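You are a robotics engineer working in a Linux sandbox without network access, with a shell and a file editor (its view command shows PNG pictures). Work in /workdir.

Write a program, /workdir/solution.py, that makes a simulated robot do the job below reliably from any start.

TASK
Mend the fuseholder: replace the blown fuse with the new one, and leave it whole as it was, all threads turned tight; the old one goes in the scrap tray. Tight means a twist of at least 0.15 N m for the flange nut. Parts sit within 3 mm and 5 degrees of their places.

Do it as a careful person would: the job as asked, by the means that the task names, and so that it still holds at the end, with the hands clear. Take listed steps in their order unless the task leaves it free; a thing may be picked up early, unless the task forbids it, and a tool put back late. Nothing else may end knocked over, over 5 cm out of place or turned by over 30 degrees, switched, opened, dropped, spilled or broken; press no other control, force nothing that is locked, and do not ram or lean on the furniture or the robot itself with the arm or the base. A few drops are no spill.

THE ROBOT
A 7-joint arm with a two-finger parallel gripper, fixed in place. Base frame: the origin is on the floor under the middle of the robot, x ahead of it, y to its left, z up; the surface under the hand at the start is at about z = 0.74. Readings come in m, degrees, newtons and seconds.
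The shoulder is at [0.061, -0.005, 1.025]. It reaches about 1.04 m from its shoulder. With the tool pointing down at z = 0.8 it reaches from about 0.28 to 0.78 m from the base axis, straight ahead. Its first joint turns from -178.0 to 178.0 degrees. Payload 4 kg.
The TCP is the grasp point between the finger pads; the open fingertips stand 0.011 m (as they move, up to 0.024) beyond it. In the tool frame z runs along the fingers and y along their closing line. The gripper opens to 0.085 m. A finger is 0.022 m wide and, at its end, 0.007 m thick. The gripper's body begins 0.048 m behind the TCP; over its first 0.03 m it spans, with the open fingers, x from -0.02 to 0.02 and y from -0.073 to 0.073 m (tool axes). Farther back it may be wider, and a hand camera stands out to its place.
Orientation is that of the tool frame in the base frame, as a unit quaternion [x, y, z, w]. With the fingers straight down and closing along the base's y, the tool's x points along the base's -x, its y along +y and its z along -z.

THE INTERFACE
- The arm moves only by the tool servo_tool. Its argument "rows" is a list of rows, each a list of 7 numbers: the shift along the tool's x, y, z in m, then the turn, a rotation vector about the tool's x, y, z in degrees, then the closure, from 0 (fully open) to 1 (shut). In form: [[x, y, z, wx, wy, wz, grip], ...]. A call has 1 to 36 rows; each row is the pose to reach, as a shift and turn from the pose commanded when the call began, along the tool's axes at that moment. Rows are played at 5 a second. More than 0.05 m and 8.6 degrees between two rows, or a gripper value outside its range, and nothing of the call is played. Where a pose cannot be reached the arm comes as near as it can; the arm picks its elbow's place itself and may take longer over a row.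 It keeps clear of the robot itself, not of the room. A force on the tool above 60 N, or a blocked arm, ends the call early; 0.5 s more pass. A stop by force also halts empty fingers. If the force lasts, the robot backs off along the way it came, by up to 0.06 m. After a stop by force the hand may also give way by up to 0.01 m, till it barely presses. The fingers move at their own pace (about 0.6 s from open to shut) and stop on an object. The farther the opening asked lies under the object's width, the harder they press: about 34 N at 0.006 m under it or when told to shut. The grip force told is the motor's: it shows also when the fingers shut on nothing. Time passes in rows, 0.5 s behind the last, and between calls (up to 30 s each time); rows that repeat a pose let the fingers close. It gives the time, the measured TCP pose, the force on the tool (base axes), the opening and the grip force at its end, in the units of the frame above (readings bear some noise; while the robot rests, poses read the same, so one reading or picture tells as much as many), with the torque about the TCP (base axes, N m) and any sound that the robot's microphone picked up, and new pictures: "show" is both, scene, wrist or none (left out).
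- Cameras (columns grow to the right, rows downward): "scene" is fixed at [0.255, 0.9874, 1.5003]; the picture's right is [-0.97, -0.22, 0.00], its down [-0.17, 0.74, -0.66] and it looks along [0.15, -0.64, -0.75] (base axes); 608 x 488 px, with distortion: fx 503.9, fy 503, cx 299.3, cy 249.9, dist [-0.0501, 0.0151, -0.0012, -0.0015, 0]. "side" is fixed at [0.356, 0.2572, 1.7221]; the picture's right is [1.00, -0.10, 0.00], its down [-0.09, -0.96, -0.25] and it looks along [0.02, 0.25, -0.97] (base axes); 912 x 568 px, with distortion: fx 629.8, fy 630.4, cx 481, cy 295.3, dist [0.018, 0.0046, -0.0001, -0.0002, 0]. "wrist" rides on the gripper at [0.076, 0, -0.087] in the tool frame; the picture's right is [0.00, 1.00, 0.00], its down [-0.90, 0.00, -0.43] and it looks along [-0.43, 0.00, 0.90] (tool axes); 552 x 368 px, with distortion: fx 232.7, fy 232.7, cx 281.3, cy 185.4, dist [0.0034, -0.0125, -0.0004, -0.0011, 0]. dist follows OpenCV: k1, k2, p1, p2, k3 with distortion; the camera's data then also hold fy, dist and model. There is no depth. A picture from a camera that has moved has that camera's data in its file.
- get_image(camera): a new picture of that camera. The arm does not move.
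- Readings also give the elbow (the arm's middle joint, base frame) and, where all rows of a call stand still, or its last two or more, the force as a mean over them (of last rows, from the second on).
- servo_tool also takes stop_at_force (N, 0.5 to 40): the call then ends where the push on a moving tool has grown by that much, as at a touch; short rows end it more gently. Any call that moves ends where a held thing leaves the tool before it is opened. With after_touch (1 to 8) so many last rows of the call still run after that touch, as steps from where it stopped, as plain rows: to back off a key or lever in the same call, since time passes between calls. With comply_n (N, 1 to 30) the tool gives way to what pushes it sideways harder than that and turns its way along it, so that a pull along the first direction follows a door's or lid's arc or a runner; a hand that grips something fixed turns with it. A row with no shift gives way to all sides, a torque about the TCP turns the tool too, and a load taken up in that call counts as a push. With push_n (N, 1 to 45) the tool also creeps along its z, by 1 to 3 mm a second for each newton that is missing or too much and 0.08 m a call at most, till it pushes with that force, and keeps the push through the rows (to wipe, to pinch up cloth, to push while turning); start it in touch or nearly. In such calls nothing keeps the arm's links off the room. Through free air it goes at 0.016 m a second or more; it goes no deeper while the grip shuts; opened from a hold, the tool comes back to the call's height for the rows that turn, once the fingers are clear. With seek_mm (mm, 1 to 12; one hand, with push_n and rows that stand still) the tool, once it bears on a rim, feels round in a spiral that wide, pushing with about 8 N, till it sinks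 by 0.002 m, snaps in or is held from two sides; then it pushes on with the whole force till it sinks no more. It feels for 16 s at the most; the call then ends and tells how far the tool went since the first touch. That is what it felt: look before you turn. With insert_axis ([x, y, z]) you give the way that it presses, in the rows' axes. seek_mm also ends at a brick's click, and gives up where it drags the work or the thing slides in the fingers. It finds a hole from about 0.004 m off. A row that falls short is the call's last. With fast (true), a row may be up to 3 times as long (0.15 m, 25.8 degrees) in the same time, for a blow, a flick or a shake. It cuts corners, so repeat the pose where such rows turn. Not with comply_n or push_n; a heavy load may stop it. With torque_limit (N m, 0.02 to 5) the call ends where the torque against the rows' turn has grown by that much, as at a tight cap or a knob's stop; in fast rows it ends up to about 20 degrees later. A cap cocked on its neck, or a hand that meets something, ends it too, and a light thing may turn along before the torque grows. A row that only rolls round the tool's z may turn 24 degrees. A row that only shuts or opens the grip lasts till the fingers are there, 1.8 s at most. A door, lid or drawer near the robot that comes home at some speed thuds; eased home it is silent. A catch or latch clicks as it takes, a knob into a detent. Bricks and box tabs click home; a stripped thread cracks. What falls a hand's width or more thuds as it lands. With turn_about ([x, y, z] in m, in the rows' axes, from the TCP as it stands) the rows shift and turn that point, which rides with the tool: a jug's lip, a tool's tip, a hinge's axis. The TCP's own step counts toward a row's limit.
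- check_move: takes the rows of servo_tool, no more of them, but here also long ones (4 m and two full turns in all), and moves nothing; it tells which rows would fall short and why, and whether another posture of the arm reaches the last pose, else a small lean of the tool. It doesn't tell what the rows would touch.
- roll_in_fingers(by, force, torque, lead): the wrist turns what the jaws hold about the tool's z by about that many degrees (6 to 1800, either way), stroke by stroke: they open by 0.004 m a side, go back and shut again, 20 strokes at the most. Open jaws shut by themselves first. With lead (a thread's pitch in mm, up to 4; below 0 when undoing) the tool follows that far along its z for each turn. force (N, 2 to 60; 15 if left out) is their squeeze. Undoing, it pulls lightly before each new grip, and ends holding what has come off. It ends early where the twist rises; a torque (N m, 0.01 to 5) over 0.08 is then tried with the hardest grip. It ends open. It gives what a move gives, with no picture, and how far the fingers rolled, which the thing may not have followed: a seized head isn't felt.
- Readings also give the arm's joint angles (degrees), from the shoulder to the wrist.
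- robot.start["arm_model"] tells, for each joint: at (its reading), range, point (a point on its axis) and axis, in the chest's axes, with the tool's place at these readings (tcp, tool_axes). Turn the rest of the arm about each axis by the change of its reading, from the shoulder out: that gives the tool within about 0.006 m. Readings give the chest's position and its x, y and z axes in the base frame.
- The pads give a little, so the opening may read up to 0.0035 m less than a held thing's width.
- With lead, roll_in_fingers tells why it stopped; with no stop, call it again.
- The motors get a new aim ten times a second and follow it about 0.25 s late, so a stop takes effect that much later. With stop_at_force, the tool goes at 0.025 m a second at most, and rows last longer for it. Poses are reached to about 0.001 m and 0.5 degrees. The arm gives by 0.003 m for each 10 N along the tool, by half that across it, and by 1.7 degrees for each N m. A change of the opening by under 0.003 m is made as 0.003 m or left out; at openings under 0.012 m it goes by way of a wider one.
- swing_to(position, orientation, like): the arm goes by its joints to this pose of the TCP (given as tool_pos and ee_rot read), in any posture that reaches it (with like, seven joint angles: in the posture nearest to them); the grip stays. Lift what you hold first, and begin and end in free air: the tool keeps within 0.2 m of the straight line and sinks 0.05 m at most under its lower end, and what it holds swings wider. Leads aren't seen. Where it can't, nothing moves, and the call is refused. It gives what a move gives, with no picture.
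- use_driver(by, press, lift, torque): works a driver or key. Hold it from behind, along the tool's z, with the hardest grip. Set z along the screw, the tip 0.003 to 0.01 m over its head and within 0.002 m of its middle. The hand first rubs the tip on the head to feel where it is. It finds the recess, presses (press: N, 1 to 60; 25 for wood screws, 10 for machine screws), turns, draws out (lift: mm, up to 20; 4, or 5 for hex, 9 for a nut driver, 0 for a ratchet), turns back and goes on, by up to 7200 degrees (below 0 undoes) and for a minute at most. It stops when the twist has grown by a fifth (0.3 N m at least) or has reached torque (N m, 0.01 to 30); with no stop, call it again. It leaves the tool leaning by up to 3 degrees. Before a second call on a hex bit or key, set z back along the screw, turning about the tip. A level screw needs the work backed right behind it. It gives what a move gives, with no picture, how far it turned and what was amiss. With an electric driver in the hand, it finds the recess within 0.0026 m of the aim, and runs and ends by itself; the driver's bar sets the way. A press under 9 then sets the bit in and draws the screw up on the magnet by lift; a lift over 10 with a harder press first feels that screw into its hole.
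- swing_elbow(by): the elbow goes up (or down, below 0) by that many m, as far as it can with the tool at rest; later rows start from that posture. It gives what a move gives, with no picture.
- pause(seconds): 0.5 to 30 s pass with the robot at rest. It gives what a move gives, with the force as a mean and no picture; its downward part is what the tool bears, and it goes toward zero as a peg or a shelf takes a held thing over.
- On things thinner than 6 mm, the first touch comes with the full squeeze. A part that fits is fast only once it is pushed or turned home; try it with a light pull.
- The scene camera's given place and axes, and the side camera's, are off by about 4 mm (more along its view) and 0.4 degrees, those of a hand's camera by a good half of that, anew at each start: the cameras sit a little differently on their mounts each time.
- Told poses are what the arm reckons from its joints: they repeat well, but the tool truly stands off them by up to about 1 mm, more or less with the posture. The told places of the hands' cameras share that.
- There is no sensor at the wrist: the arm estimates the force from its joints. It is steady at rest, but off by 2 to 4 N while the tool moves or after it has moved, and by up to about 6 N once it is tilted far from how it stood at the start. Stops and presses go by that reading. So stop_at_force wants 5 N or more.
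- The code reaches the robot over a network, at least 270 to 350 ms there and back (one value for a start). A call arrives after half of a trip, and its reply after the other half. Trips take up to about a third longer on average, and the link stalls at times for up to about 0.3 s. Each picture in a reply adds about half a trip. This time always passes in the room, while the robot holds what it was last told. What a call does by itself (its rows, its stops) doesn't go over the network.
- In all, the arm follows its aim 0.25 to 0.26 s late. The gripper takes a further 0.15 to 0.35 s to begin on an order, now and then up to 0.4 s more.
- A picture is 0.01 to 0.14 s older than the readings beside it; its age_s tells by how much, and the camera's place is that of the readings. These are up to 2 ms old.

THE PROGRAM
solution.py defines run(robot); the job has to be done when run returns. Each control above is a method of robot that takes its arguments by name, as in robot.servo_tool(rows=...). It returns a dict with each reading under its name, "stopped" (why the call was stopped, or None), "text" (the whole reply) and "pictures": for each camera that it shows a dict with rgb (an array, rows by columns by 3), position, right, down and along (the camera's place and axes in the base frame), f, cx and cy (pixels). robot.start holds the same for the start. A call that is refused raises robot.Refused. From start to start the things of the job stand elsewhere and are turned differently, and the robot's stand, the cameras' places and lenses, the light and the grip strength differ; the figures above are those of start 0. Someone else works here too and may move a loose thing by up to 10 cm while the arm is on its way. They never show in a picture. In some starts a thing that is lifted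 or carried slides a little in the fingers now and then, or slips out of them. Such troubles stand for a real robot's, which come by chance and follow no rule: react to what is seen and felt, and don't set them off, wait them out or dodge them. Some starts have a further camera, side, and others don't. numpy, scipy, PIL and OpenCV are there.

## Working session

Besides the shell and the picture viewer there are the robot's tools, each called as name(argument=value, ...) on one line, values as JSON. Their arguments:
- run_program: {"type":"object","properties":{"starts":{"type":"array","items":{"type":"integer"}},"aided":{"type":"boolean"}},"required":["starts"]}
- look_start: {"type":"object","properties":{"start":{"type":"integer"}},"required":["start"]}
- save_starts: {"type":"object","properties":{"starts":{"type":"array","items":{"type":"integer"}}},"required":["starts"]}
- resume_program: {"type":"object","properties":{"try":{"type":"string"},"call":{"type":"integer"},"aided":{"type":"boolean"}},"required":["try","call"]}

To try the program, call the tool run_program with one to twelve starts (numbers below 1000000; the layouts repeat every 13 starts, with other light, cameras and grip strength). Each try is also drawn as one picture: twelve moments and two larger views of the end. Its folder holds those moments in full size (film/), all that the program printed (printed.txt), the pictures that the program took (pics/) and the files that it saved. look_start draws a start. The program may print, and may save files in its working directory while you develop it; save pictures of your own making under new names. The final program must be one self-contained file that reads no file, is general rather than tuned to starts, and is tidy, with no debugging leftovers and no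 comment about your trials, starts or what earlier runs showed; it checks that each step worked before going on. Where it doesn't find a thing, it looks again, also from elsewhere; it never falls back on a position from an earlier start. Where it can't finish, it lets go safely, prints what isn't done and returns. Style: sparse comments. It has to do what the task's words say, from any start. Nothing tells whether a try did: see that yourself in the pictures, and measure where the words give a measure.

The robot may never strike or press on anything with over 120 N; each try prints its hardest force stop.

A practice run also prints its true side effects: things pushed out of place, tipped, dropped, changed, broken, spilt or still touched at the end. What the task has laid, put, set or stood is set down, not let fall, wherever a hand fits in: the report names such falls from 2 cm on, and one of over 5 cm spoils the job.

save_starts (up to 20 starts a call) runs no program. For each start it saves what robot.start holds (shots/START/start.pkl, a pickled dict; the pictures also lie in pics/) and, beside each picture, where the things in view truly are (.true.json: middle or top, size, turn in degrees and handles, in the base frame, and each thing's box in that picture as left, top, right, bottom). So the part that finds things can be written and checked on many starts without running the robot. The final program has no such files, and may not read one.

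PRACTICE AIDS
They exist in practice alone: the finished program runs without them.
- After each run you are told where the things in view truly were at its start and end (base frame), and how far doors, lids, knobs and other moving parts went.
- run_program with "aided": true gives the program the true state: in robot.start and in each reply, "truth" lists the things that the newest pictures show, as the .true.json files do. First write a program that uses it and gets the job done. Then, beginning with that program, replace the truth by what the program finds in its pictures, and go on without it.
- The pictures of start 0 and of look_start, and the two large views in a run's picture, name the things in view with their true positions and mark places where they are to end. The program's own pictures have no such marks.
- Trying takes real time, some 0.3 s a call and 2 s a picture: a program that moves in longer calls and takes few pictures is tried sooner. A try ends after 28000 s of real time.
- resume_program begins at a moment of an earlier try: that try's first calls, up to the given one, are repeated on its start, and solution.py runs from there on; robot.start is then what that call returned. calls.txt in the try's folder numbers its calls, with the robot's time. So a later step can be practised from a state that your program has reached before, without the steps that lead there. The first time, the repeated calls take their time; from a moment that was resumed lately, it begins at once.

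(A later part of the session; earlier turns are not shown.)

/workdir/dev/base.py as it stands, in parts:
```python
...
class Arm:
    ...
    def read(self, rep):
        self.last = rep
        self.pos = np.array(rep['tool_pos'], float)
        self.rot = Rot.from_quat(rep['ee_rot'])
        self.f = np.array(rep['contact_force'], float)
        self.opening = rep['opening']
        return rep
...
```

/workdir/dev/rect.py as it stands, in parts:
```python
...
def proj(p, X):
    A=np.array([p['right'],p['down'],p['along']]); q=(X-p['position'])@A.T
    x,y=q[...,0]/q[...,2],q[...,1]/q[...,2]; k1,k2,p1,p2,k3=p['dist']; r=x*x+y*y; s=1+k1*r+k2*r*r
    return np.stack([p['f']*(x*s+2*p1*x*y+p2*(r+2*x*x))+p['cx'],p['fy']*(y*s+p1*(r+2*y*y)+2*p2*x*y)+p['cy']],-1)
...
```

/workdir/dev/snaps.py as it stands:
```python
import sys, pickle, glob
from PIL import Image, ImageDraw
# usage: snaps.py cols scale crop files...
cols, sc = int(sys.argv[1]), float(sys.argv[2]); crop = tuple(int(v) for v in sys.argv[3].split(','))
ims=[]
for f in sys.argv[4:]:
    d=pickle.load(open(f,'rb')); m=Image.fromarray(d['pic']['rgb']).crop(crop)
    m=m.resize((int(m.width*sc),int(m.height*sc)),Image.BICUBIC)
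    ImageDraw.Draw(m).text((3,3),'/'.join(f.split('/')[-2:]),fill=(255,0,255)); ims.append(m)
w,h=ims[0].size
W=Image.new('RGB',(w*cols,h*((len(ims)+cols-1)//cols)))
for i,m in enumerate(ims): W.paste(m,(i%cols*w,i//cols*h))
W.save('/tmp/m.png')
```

View /tmp/a.png

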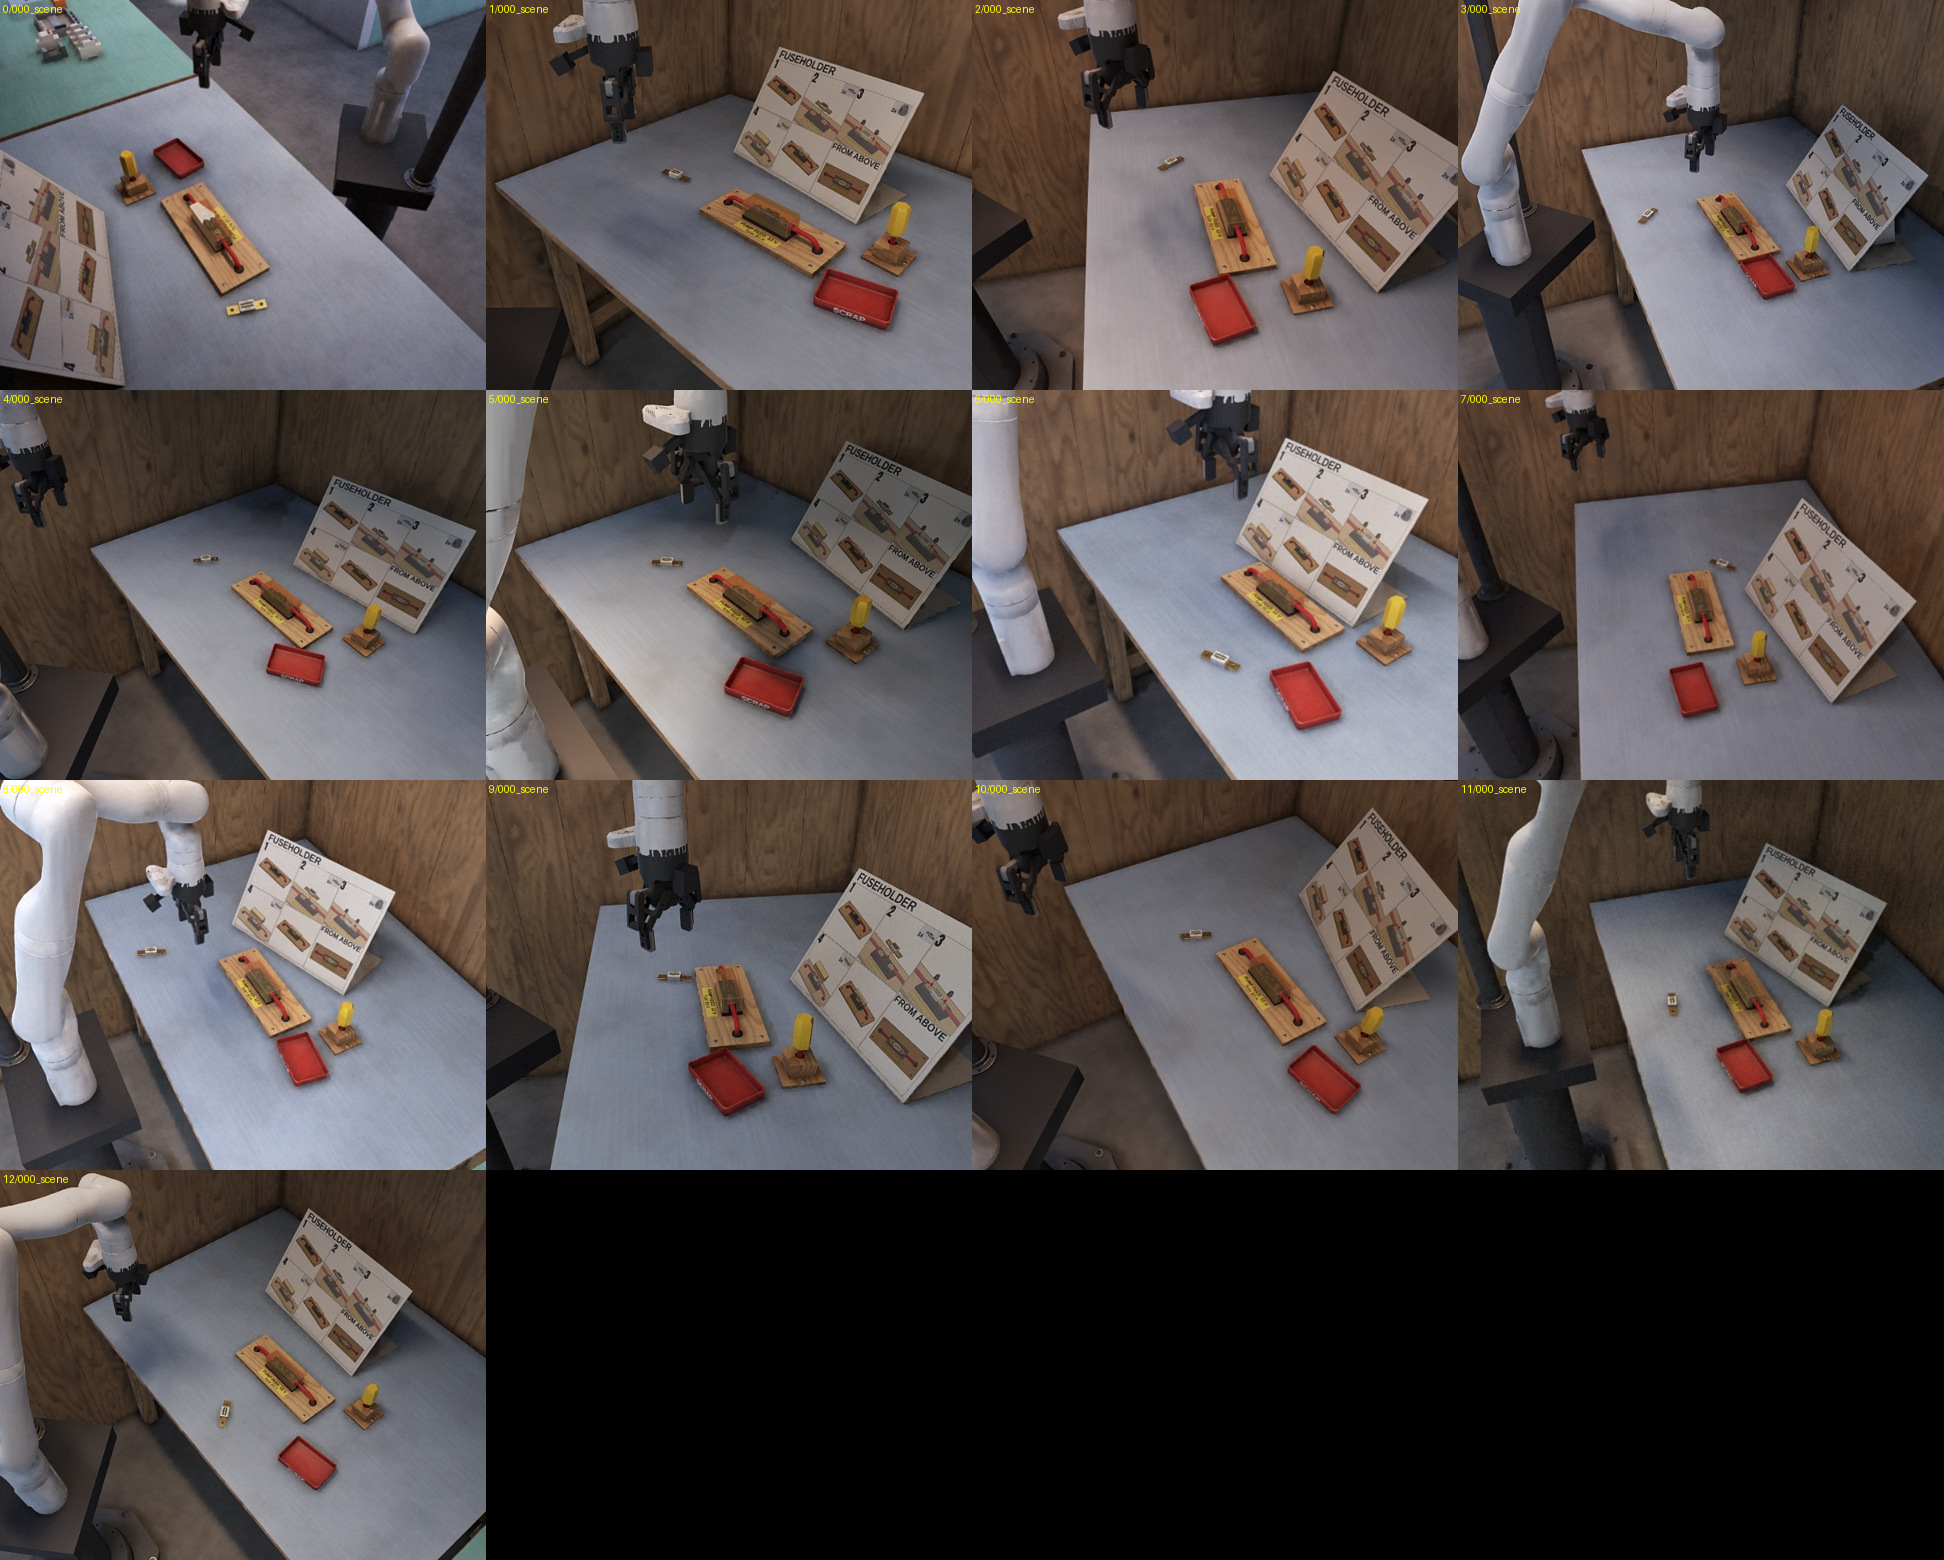

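View /tmp/b.png

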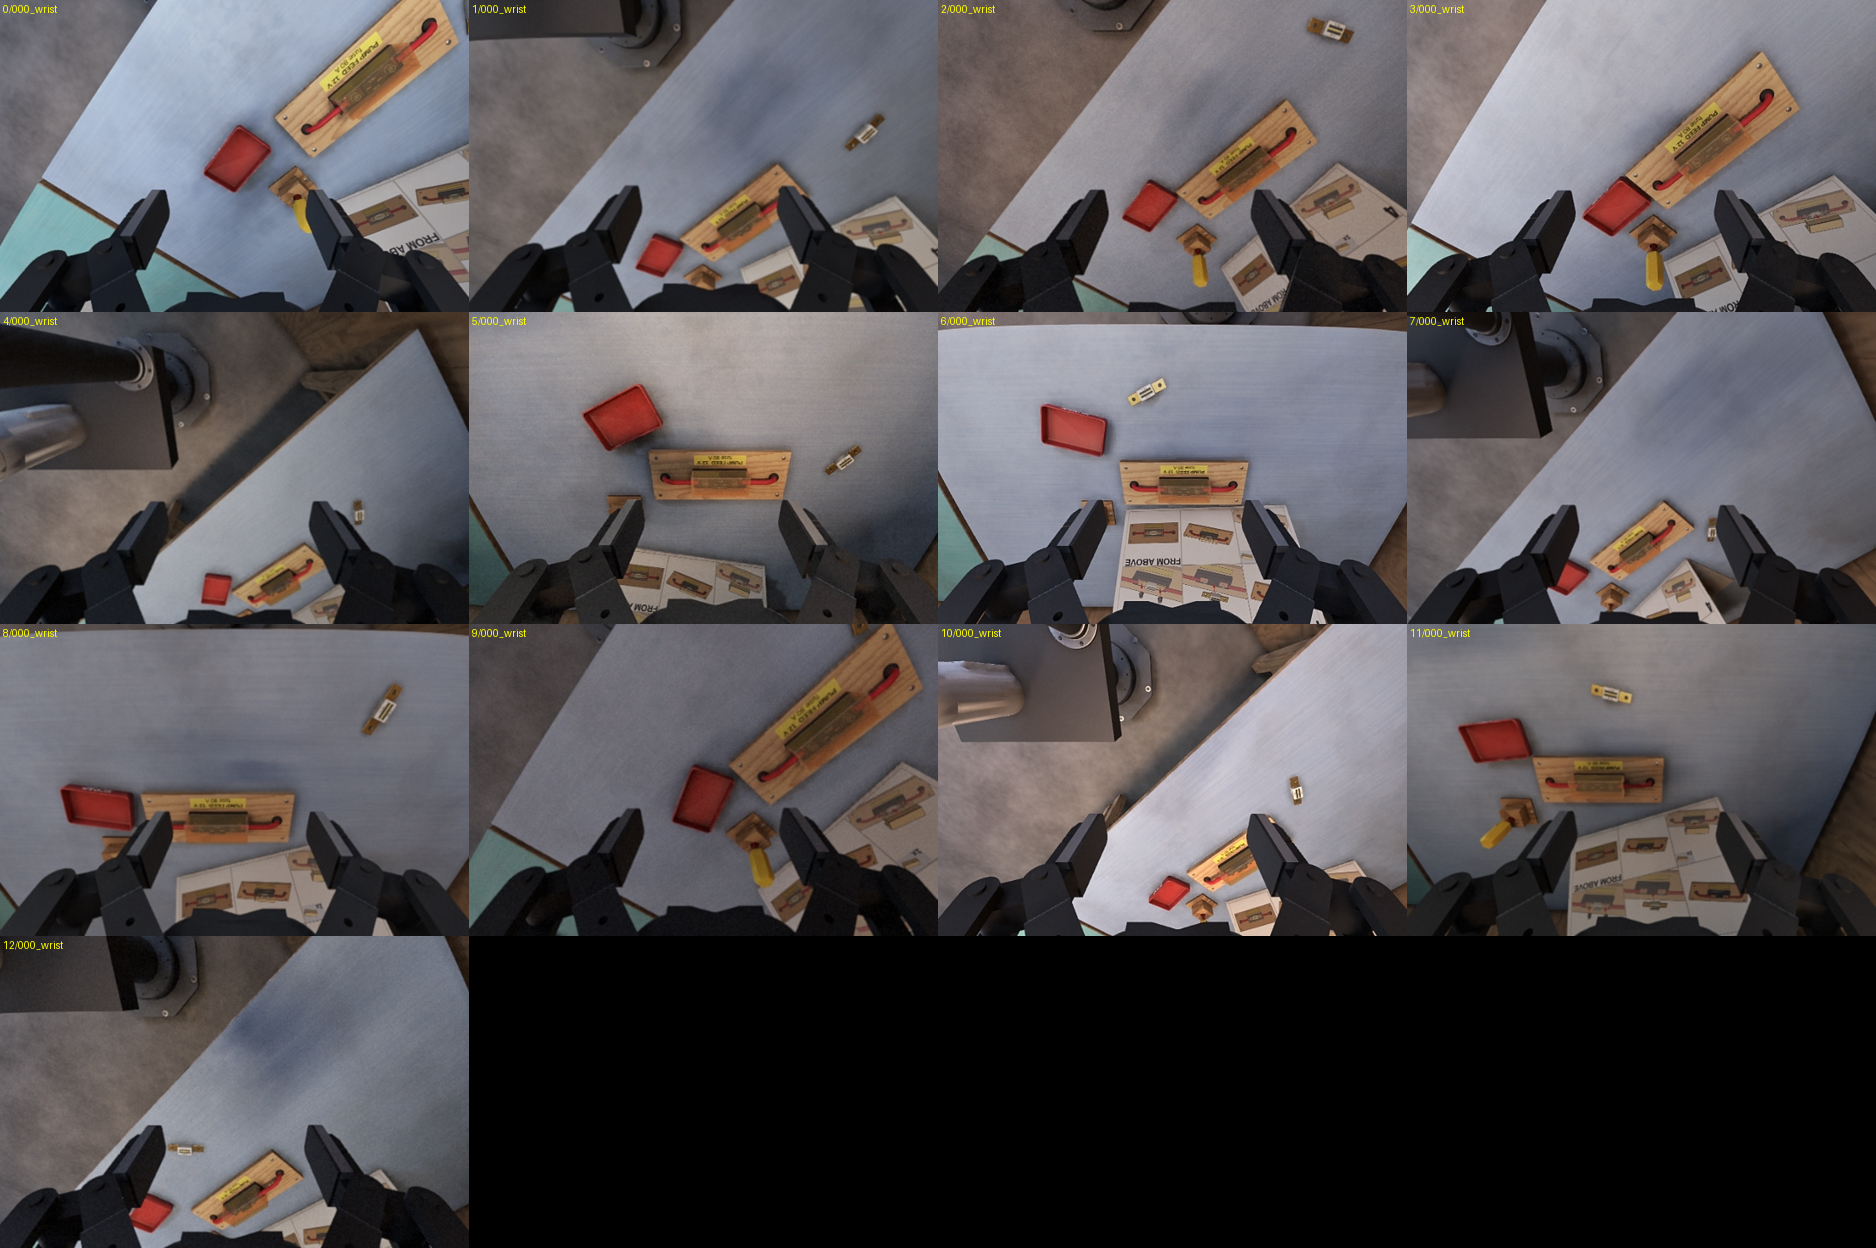

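View /tmp/m.png

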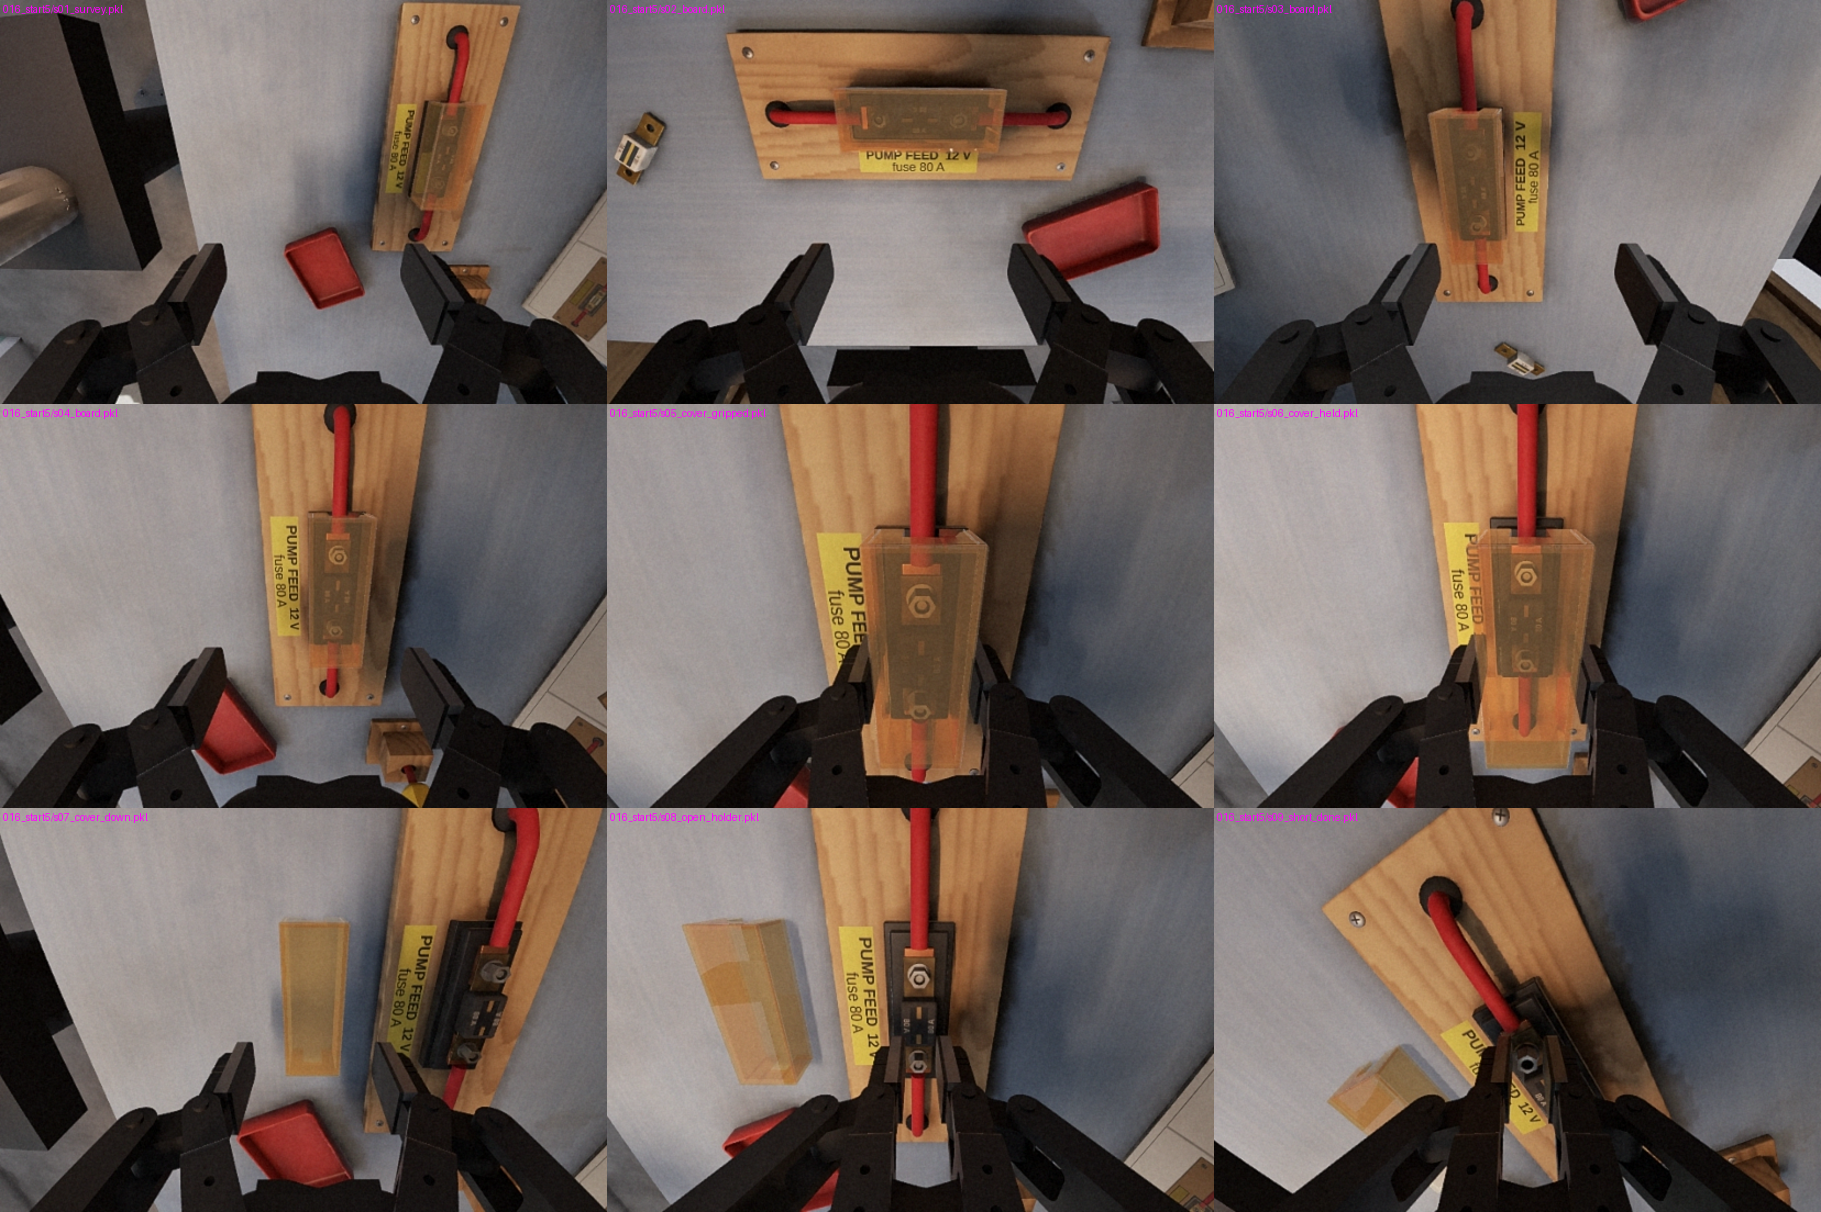

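```bash
cd /workdir && python dev/snaps.py 4 0.9 0,0,552,368 runs/016_start12/s1[0-9]*.pkl runs/016_start12/s2*.pkl runs/017_start5/s3[1-6]*.pkl; python - <<'E'
import pickle,numpy as np
for i in range(13):
    s=pickle.load(open(f'shots/{i}/start.pkl','rb'))
    w=s['pictures']['wrist']
    from scipy.spatial.transform import Rotation as R
    r=R.from_quat(s['ee_rot'])
    print(i,s['tool_pos'],np.round(r.inv().apply(np.array(w['position'])-s['tool_pos']),4),np.round(r.inv().apply(w['along']),3),w['f'],w['cx'],w['cy'],w['rgb'].shape,np.round(w['dist'],3), s['pictures']['scene']['rgb'].shape, s['chest position'])
print(s.keys(), w.keys())
E
```

```text
0 [0.4835, 0.2484, 1.033] [ 0.0751 -0.0011 -0.0871] [-0.428 -0.     0.904] 232.7 281.3 185.4 (368, 552, 3) [ 0.003 -0.012 -0.    -0.001  0.   ] (488, 608, 3) [-0.0001, 0.0002, 1.0247]
1 [0.2825, 0.3515, 1.0217] [ 0.0767  0.0008 -0.0875] [-0.43   0.     0.903] 232.7 281.3 185.4 (368, 552, 3) [ 0.003 -0.012 -0.    -0.001  0.   ] (488, 608, 3) [-0.0001, 0.0, 1.0248]
2 [0.439, 0.3202, 1.055] [ 0.0772 -0.0001 -0.0871] [-0.431 -0.001  0.902] 232.7 281.3 185.4 (368, 552, 3) [ 0.003 -0.012 -0.    -0.001  0.   ] (488, 608, 3) [-0.0001, 0.0, 1.0247]
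3 [0.4843, 0.2477, 0.9983] [ 0.0757  0.0012 -0.087 ] [-0.431 -0.001  0.902] 232.7 281.3 185.4 (368, 552, 3) [ 0.003 -0.012 -0.    -0.001  0.   ] (488, 608, 3) [0.0, 0.0001, 1.0247]
4 [0.0361, 0.3747, 1.0811] [ 0.0763 -0.0003 -0.0871] [-0.431 -0.     0.902] 232.7 281.3 185.4 (368, 552, 3) [ 0.003 -0.012 -0.    -0.001  0.   ] (488, 608, 3) [0.0, -0.0002, 1.0249]
5 [0.4574, 0.0462, 1.0543] [ 0.0747 -0.0009 -0.0871] [-0.43  -0.001  0.903] 232.7 281.3 185.4 (368, 552, 3) [ 0.003 -0.012 -0.    -0.001  0.   ] (488, 608, 3) [-0.0001, -0.0, 1.0249]
6 [0.4191, -0.1492, 1.0855] [ 0.0753  0.0007 -0.0871] [-0.429 -0.     0.904] 232.7 281.3 185.4 (368, 552, 3) [ 0.003 -0.012 -0.    -0.001  0.   ] (488, 608, 3) [0.0001, 0.0, 1.0249]
7 [0.1167, 0.4472, 1.0753] [ 0.0749  0.0011 -0.087 ] [-0.43  -0.     0.903] 232.7 281.3 185.4 (368, 552, 3) [ 0.003 -0.012 -0.    -0.001  0.   ] (488, 608, 3) [-0.0001, 0.0001, 1.025]
8 [0.4132, 0.1129, 0.9994] [ 0.0762 -0.0012 -0.0872] [-0.431  0.002  0.902] 232.7 281.3 185.4 (368, 552, 3) [ 0.003 -0.012 -0.    -0.001  0.   ] (488, 608, 3) [0.0001, -0.0, 1.0248]
9 [0.4095, 0.3155, 0.9965] [ 0.0758 -0.0008 -0.0868] [-0.431 -0.     0.902] 232.7 281.3 185.4 (368, 552, 3) [ 0.003 -0.012 -0.    -0.001  0.   ] (488, 608, 3) [0.0, -0.0002, 1.0249]
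10 [0.127, 0.354, 1.0933] [ 0.0744  0.     -0.0871] [-0.431 -0.001  0.902] 232.7 281.3 185.4 (368, 552, 3) [ 0.003 -0.012 -0.    -0.001  0.   ] (488, 608, 3) [-0.0, 0.0002, 1.0248]
11 [0.453, 0.0796, 1.0977] [ 0.0751 -0.0011 -0.0872] [-0.429 -0.     0.903] 232.7 281.3 185.4 (368, 552, 3) [ 0.003 -0.012 -0.    -0.001  0.   ] (488, 608, 3) [0.0001, 0.0, 1.0247]
12 [0.2192, 0.4103, 1.0209] [ 0.0768 -0.0002 -0.087 ] [-0.431 -0.001  0.902] 232.7 281.3 185.4 (368, 552, 3) [ 0.003 -0.012 -0.    -0.001  0.   ] (488, 608, 3) [0.0001, -0.0001, 1.0249]
dict_keys(['stopped', 'text', 'clock', 'tool_pos', 'ee_rot', 'contact_force', 'moment', 'opening', 'grip_force', 'joint angles', 'elbow', 'chest position', 'chest axes', 'pictures', 'arm_model']) dict_keys(['position', 'right', 'down', 'along', 'f', 'cx', 'cy', 'fy', 'dist', 'model', 'age_s', 'rgb'])
```

View /tmp/m.png

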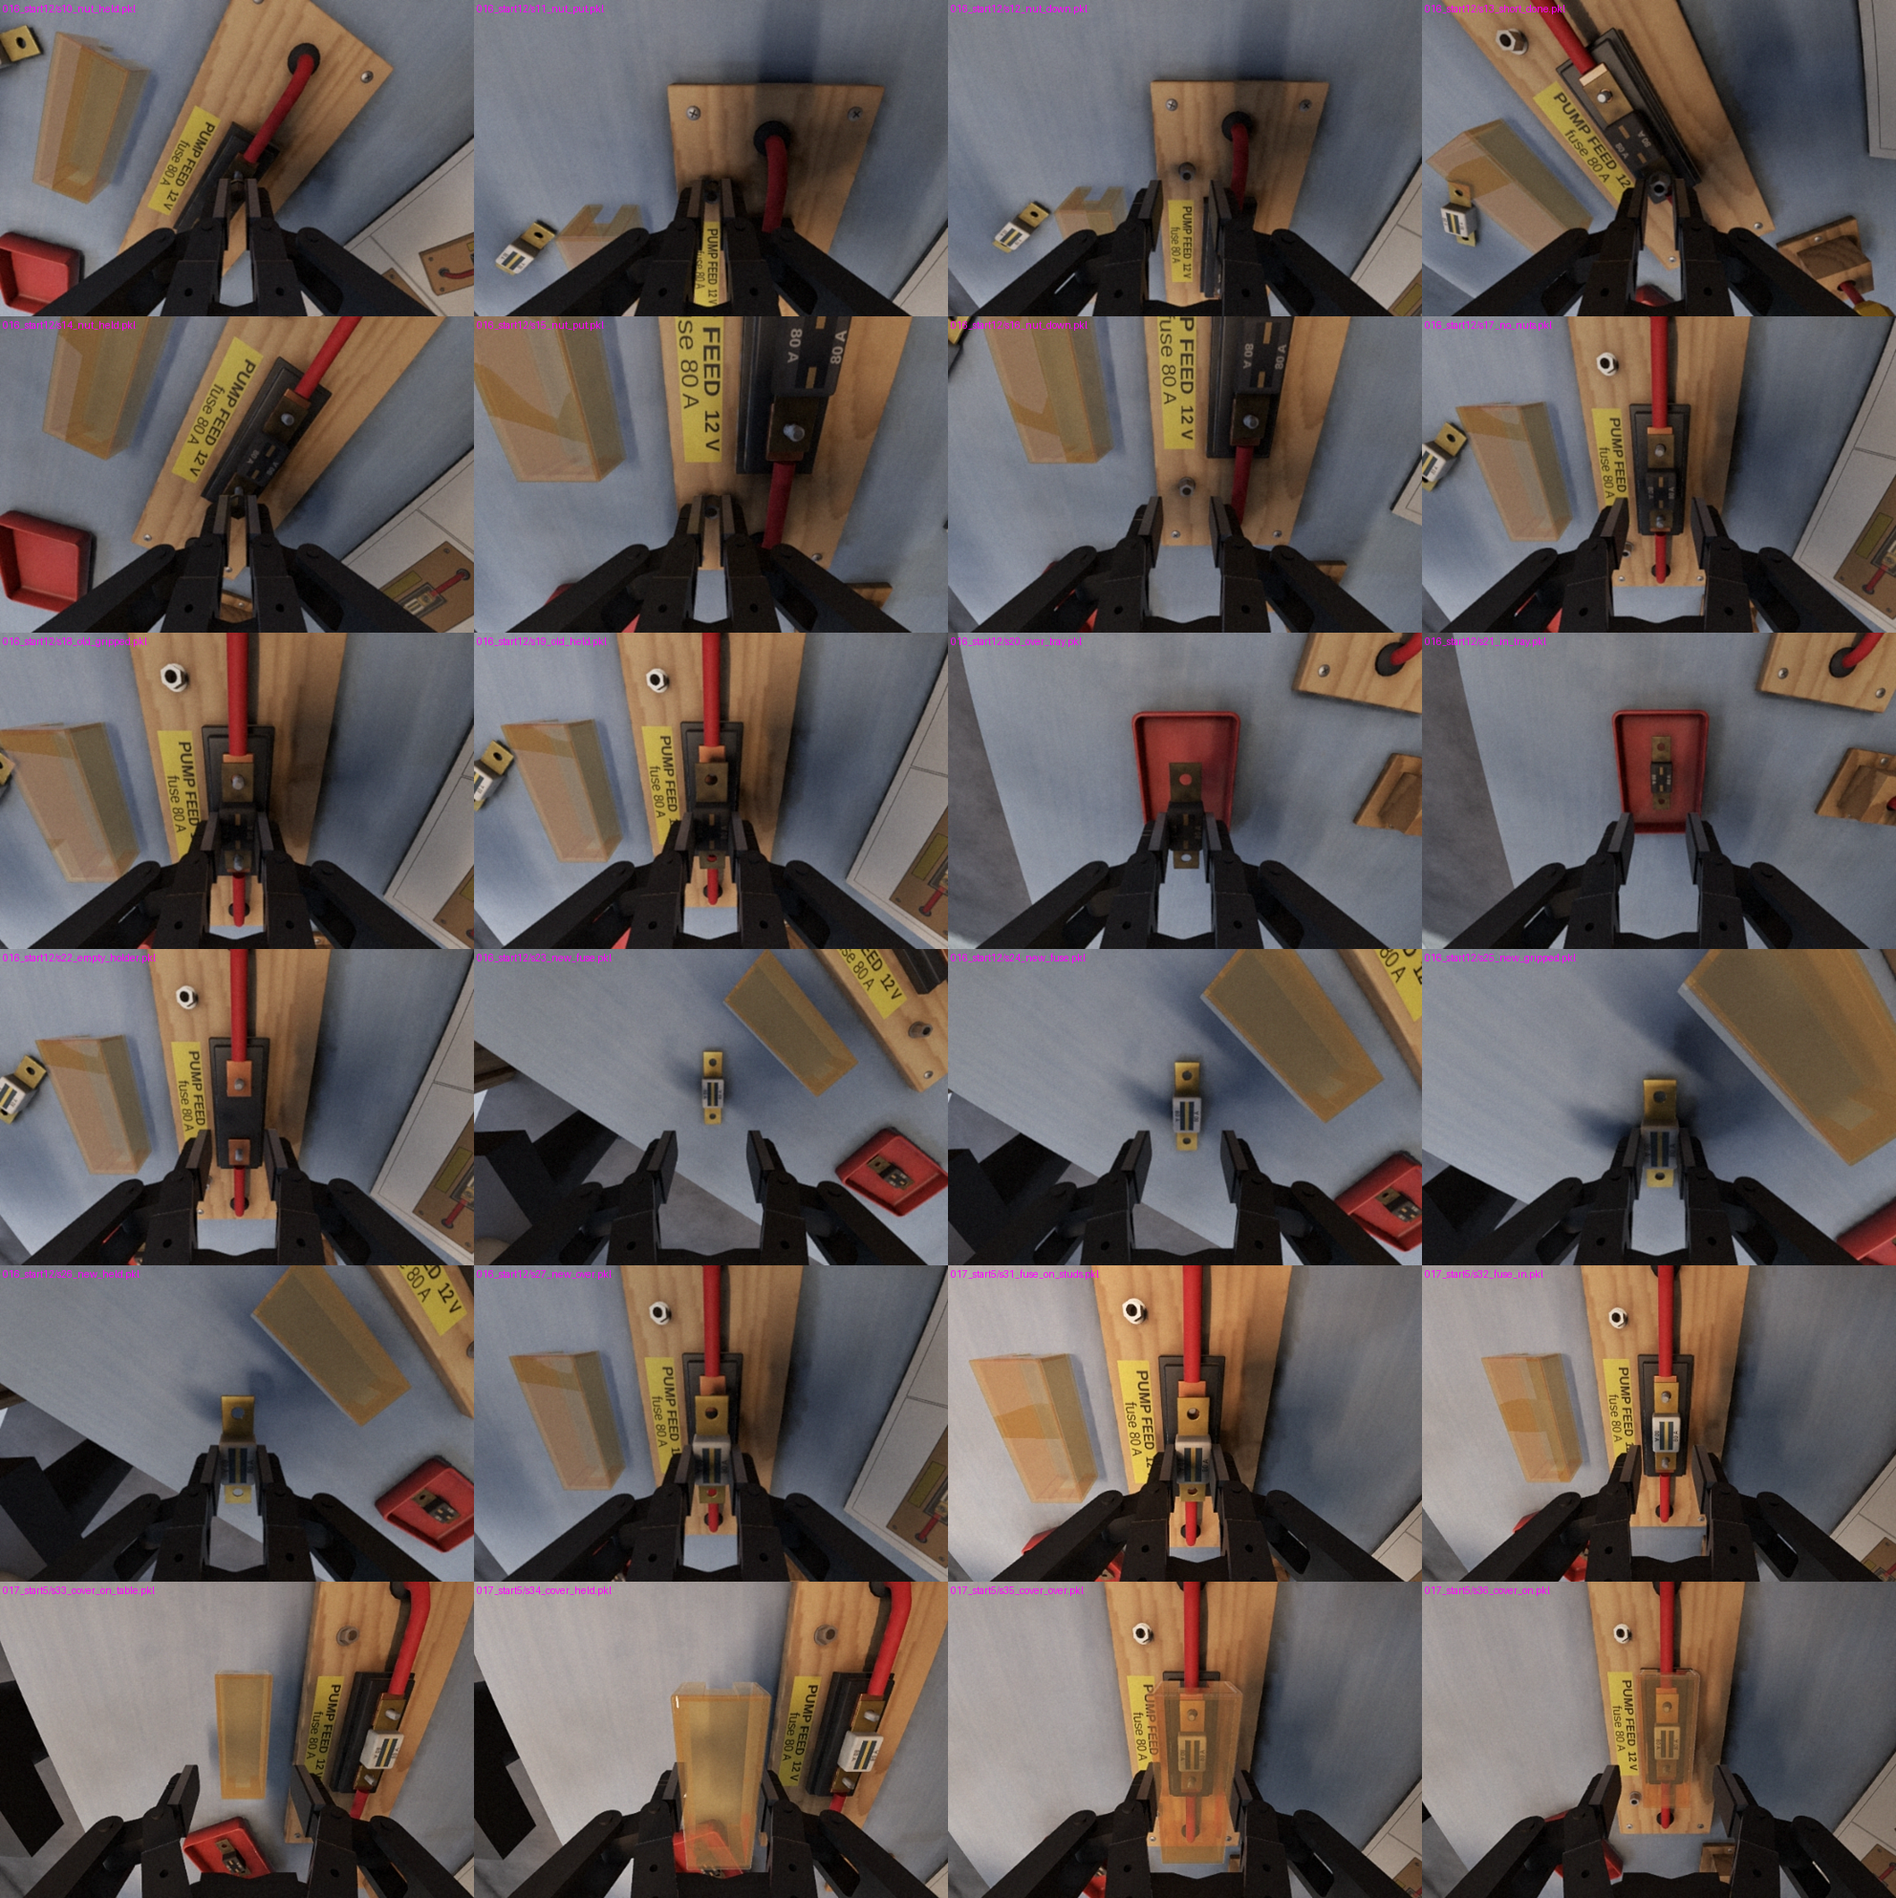

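```bash
cd /workdir && cat > /tmp/c.py <<'E'
import pickle,numpy as np,json,glob,sys,cv2
sys.path.insert(0,'dev')
from rect import proj
np.set_printoptions(precision=2,suppress=True,linewidth=200)
def hd(a): return np.array([np.cos(np.radians(a)),np.sin(np.radians(a)),0])
for i in range(13):
    s=pickle.load(open(f'shots/{i}/start.pkl','rb'))
    T={}
    for f in glob.glob(f'shots/{i}/pics/*.true.json'):
        for t in json.load(open(f))['things']:
            if 'centre' in t: T[t['name']]=t
    H=np.array(T['amber cover']['centre']);H[2]=0;psi=T['amber cover']['yaw'];U,V=hd(psi),hd(psi+90)
    rel=lambda k:(np.array([(np.array(T[k]['centre'])-H)@U,(np.array(T[k]['centre'])-H)@V]),int(T[k]['yaw']-psi), round(float(np.hypot(T[k]['centre'][0]-.061,T[k]['centre'][1])),2))
    lf=[k for k in T if 'leaf' in k or 'sheet' in k or 'instr' in k]
    print(i,'H',H[:2],psi,'az',int(np.degrees(np.arctan2(H[1],H[0]))),'r %.2f'%np.hypot(H[0]-.061,H[1]),'fuse',*rel('new fuse'),'tray',*rel('scrap tray'),'drv',*rel('nut driver'),*(rel(lf[0]) if lf else ()), 'j7',s['joint angles'][6])
    F=np.array(T['new fuse']['centre']);fy=T['new fuse']['yaw']
    pts=dict(table=H-0.12*V+[0,0,.74],wood=H+.1*U-.035*V+[0,0,.755],label=H+.045*U-.048*V+[0,0,.755],tray=np.array(T['scrap tray']['centre']),brass=F+.022*hd(fy)-[0,0,.003],drv=np.array(T['nut driver']['centre'])+[0,0,.035])
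    if len(sys.argv)>1:
      for cam in ('scene','wrist','side'):
        p=s['pictures'][cam]; im=cv2.blur(p['rgb'].astype('f4'),(3,3)); o=''
        for k,X in pts.items():
            q=proj(p,X).round().astype(int)
            if 0<=q[0]<im.shape[1] and 0<=q[1]<im.shape[0]:
                c=im[q[1],q[0]]+8; o+=' %s %3d %5.2f %5.2f |'%(k,c.mean(),np.log(c[0]/c[1]),np.log(c[1]/c[2]))
        print('     ',cam[:4],o)
print([ (j['range']) for j in s['arm_model']['joints']] if 'joints' in s['arm_model'] else s['arm_model'])
E
python /tmp/c.py 1
```

```text
0 H [0.43 0.46] -45.0 az 46 r 0.60 fuse [-0.2   0.03] -109 0.67 tray [ 0.26 -0.05] 9 0.58 drv [0.22 0.09] 0 0.71 j7 140.9
      scen  table 167  0.01 -0.06 | wood 143  0.29  0.31 | label 162  0.18  0.43 | tray  88  0.98  0.00 | brass 136  0.13  0.43 | drv  95  0.33  1.03 |
      wris  table 192 -0.07 -0.11 | wood 160  0.19  0.27 | label 189  0.04  0.67 | tray  97  0.92  0.05 | drv  58  0.04  0.11 |
      side  table 156  0.00 -0.07 | wood 127  0.27  0.30 | label 155  0.12  0.69 | tray 189  0.05  0.00 | brass  75  0.33  0.60 | drv 122  0.24  1.02 |Traceback (most recent call last):
  File "/tmp/c.py", line 15, in <module>
    print(i,'H',H[:2],psi,'az',int(np.degrees(np.arctan2(H[1],H[0]))),'r %.2f'%np.hypot(H[0]-.061,H[1]),'fuse',*rel('new fuse'),'tray',*rel('scrap tray'),'drv',*rel('nut driver'),*(rel(lf[0]) if lf else ()), 'j7',s['joint angles'][6])
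                                                                                                                                        ~~~^^^^^^^^^^^^^^
  File "/tmp/c.py", line 13, in <lambda>
    rel=lambda k:(np.array([(np.array(T[k]['centre'])-H)@U,(np.array(T[k]['centre'])-H)@V]),int(T[k]['yaw']-psi), round(float(np.hypot(T[k]['centre'][0]-.061,T[k]['centre'][1])),2))
                                      ~^^^
KeyError: 'scrap tray'
```

```bash
cd /workdir && sed -i "s/if 'centre' in t: T\[t\['name'\]\]=t/t.setdefault('centre',t.get('top')); T[t['name']]=t/" /tmp/c.py && sed -i "s/('scene','wrist','side')/('scene','wrist')/" /tmp/c.py && python /tmp/c.py 1 2>&1 | cut -c1-220; grep -h -o '"name": "[^"]*"' shots/*/pics/*.true.json | sort | uniq -c
```

```text
0 H [0.43 0.46] -45.0 az 46 r 0.60 fuse [-0.2   0.03] -109 0.67 tray [ 0.26 -0.05] 9 0.58 drv [0.22 0.09] 0 0.71 j7 140.9
      scen  table 167  0.01 -0.06 | wood 143  0.29  0.31 | label 162  0.18  0.43 | tray  88  0.98  0.00 | brass 136  0.13  0.43 | drv  95  0.33  1.03 |
      wris  table 192 -0.07 -0.11 | wood 160  0.19  0.27 | label 189  0.04  0.67 | tray  97  0.92  0.05 | drv  58  0.04  0.11 |
Traceback (most recent call last):
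  File "/tmp/c.py", line 15, in <module>
    print(i,'H',H[:2],psi,'az',int(np.degrees(np.arctan2(H[1],H[0]))),'r %.2f'%np.hypot(H[0]-.061,H[1]),'fuse',*rel('new fuse'),'tray',*rel('scrap tray'),'drv',*rel('nut driver'),*(rel(lf[0]) if lf else ()), 'j7',s['join
                                                                                                                                                                 ~~~^^^^^^^^^^^^^^
  File "/tmp/c.py", line 13, in <lambda>
    rel=lambda k:(np.array([(np.array(T[k]['centre'])-H)@U,(np.array(T[k]['centre'])-H)@V]),int(T[k]['yaw']-psi), round(float(np.hypot(T[k]['centre'][0]-.061,T[k]['centre'][1])),2))
                                      ~^^^
KeyError: 'nut driver'
     39 "name": "amber cover"
     39 "name": "blown fuse"
     78 "name": "flange nut"
      9 "name": "leaflet"
     39 "name": "new fuse"
     21 "name": "nut driver"
     60 "name": "scrap tray"
```

```bash
cd /workdir && python - <<'E'
s=open('/tmp/c.py').read()
s=s.replace("    H=np.array(T['amber cover']['centre']);H[2]=0;psi=T['amber cover']['yaw'];U,V=hd(psi),hd(psi+90)\n","    H=np.array(T['amber cover']['centre']);H[2]=0;psi=T['amber cover']['yaw'];U,V=hd(psi),hd(psi+90)\n    T.setdefault('nut driver',dict(centre=H+.225*U+.095*V+[0,0,.807],yaw=0))\n")
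open('/tmp/c.py','w').write(s)
E
python /tmp/c.py 1 2>&1 | cut -c1-220
```

```text
0 H [0.43 0.46] -45.0 az 46 r 0.60 fuse [-0.2   0.03] -109 0.67 tray [ 0.26 -0.05] 9 0.58 drv [0.22 0.09] 0 0.71 j7 140.9
      scen  table 167  0.01 -0.06 | wood 143  0.29  0.31 | label 162  0.18  0.43 | tray  88  0.98  0.00 | brass 136  0.13  0.43 | drv  95  0.33  1.03 |
      wris  table 192 -0.07 -0.11 | wood 160  0.19  0.27 | label 189  0.04  0.67 | tray  97  0.92  0.05 | drv  58  0.04  0.11 |
1 H [0.54 0.43] -45.0 az 38 r 0.64 fuse [-0.31  0.01] 10 0.71 tray [ 0.24 -0.06] 16 0.65 drv [0.22 0.1 ] 45 0.78 j7 122.4
      scen  table 122 -0.01 -0.08 | wood 130  0.29  0.35 | label 130  0.25  0.46 | tray  81  1.17  0.13 | brass  63  0.19  0.24 | drv 128  0.20  1.00 |
      wris  table 143 -0.05 -0.10 | wood 143  0.26  0.33 | label 159  0.12  0.72 | tray  96  1.04  0.11 | brass  60  0.30  0.57 |
2 H [0.58 0.46] -45.0 az 38 r 0.69 fuse [-0.27 -0.1 ] -58 0.63 tray [ 0.23 -0.07] 10 0.67 drv [0.23 0.1 ] 0 0.83 j7 139.0
      scen  table 130  0.04 -0.06 | wood 133  0.33  0.36 | label 128  0.31  0.46 | tray 100  1.00  0.17 | brass  82  0.31  0.35 | drv 123  0.25  1.05 |
      wris  table 127  0.00 -0.08 | wood 118  0.32  0.38 | label 136  0.19  0.69 | tray  95  0.98  0.14 | brass  76  0.37  0.67 | drv 116  0.27  1.02 |
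3 H [0.54 0.36] -45.0 az 33 r 0.60 fuse [-0.13 -0.22] 131 0.38 tray [ 0.22 -0.02] 2 0.65 drv [0.22 0.09] 0 0.75 j7 140.8
      scen  table 157 -0.01 -0.09 | wood 131  0.28  0.31 | label 142  0.14  0.75 | tray  85  1.17  0.09 | brass 195  0.06  0.04 | drv 124  0.16  0.92 |
      wris  table 172  0.00 -0.06 | wood 134  0.27  0.33 | label 154  0.12  0.69 | tray  99  1.01  0.10 | drv 114  0.26  1.01 |
4 H [0.54 0.5 ] -45.0 az 42 r 0.69 fuse [-0.31 -0.04] -120 0.73 tray [ 0.18 -0.1 ] 34 0.61 drv [0.23 0.1 ] 45 0.81 j7 86.4
      scen  table 156 -0.01 -0.04 | wood 140  0.25  0.36 | label 151  0.21  0.34 | tray  98  1.02  0.14 | brass 108 -0.00 -0.05 | drv 109  0.20  0.96 |
      wris  table 163 -0.03 -0.04 | wood 149  0.19  0.33 | label 156  0.12  0.51 | tray  98  1.04  0.12 | brass  65  0.27  0.49 |
5 H [0.58 0.07] -90.0 az 6 r 0.53 fuse [-0.27 -0.03] 226 0.6 tray [ 0.19 -0.13] 25 0.41 drv [0.23 0.1 ] 0 0.64 j7 151.9
      scen  table 166  0.02 -0.01 | wood  74  0.24  0.29 | label 122  0.19  0.78 | tray  80  1.07  0.15 | brass  56  0.35  0.59 | drv 103  0.19  1.03 |
      wris  table 167  0.03  0.01 | wood  80  0.26  0.30 | label 131  0.20  0.70 | tray  86  1.08  0.18 | brass  55  0.40  0.70 | drv 101  0.01  0.00 |
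6 H [ 0.58 -0.13] -90.0 az -12 r 0.54 fuse [ 0.08 -0.21] 27 0.38 tray [ 0.24 -0.13] -15 0.54 drv [0.22 0.1 ] 0 0.71 [-0.06  0.17] 2 0.7 j7 -149.5
      scen  table 166 -0.05 -0.12 | wood 157  0.24  0.30 | label 173  0.12  0.69 | tray 111  1.04  0.10 | brass  93  0.27  0.53 | drv 162  0.14  0.93 |
      wris  table 151 -0.04 -0.12 | wood 149  0.23  0.26 | label 156  0.12  0.73 | tray 120  0.75  0.08 | brass 180  0.11  0.37 | drv  37  0.09 -0.03 |
7 H [0.47 0.43] -45.0 az 42 r 0.59 fuse [-0.17  0.11] 49 0.72 tray [ 0.26 -0.06] 5 0.58 drv [0.23 0.1 ] 45 0.72 j7 97.3
      scen  table 133  0.02 -0.08 | wood 122  0.32  0.35 | label 143  0.19  0.60 | tray  83  1.07  0.14 | brass  60  0.31  0.38 | drv 109  0.24  1.04 |
      wris  table 160 -0.01 -0.08 | wood 150  0.25  0.32 | label 160  0.17  0.55 | tray 101  1.02  0.09 | brass 140  0.11  0.13 |
8 H [0.58 0.07] -90.0 az 6 r 0.53 fuse [-0.28 -0.21] 67 0.47 tray [ 0.24 -0.03] -9 0.53 drv [0.23 0.1 ] 0 0.64 [-0.11  0.21] 19 0.75 j7 146.7
      scen  table 148 -0.08 -0.14 | wood 155  0.27  0.32 | label 161  0.25  0.28 | tray 106  1.07  0.10 | brass 142 -0.03 -0.09 | drv 139  0.19  0.97 |
      wris  table 111 -0.03 -0.12 | wood 113  0.30  0.35 | label 130  0.16  0.79 | tray  80  1.08  0.14 | brass  63  0.39  0.69 | drv  30 -0.03 -0.08 |
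9 H [0.4 0.5] -45.0 az 51 r 0.60 fuse [-0.13 -0.11] 77 0.54 tray [ 0.24 -0.04] 23 0.56 drv [0.22 0.09] 0 0.7 j7 134.9
      scen  table 128 -0.05 -0.11 | wood 105  0.28  0.31 | label 129  0.19  0.47 | tray  69  1.10  0.11 | brass  90  0.14  0.14 | drv 110  0.18  1.00 |
      wris  table 110  0.01 -0.09 | wood  96  0.31  0.29 | label 113  0.17  0.82 | tray  68  0.92  0.12 | drv  88  0.28  1.04 |
10 H [0.51 0.53] -45.0 az 46 r 0.70 fuse [-0.24 -0.07] -113 0.69 tray [ 0.26 -0.03] 12 0.69 drv [0.23 0.1 ] 45 0.8 j7 100.9
      scen  table 126  0.02 -0.05 | wood 124  0.31  0.37 | label 127  0.28  0.40 | tray  81  1.08  0.15 | brass 100  0.04 -0.03 | drv  94  0.26  0.96 |
      wris  table 199  0.02 -0.05 | wood 184  0.30  0.38 | label 206  0.09  0.71 | tray 117  1.15  0.14 | brass  98  0.32  0.51 | drv  39  0.05 -0.07 |
11 H [ 0.58 -0.03] -90.0 az -2 r 0.52 fuse [-0.04 -0.19] 167 0.33 tray [ 0.22 -0.1 ] 6 0.5 drv [0.23 0.09] 90 0.67 [-0.13  0.21] 20 0.74 j7 147.2
      scen  table 126 -0.02 -0.05 | wood 116  0.30  0.39 | label 120  0.18  0.84 | tray  90  1.01  0.17 | brass 129  0.10  0.16 | drv 116  0.19  0.98 |
      wris  table 115  0.01 -0.06 | wood 111  0.32  0.37 | label 110  0.21  0.84 | tray  78  1.07  0.14 | brass 147  0.19  0.64 | drv  83  0.37  1.14 |
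12 H [0.61 0.43] -45.0 az 34 r 0.70 fuse [-0.01 -0.21] -48 0.49 tray [ 0.24 -0.13] 8 0.65 drv [0.22 0.1 ] 45 0.85 j7 111.0
      scen  table 148 -0.01 -0.05 | wood 143  0.23  0.34 | label 137  0.14  0.80 | tray 100  0.87  0.15 | brass 101  0.20  0.30 | drv 127  0.20  0.96 |
      wris  table 158 -0.05 -0.06 | wood 157  0.22  0.33 | label 165  0.12  0.76 | tray 104  1.04  0.12 | brass 192  0.06  0.08 |
{'at': [67.7, 19.34, -1.27, 87.58, 0.45, 73.06, 110.96], 'range': [[-175.0, 175.0], [-126.0, 126.0], [-175.0, 175.0], [2.0, 145.0], [-175.0, 175.0], [-117.0, 117.0], [-175.0, 175.0]], 'point': [[0.06, 0.0, -0.1284], [0.0
```

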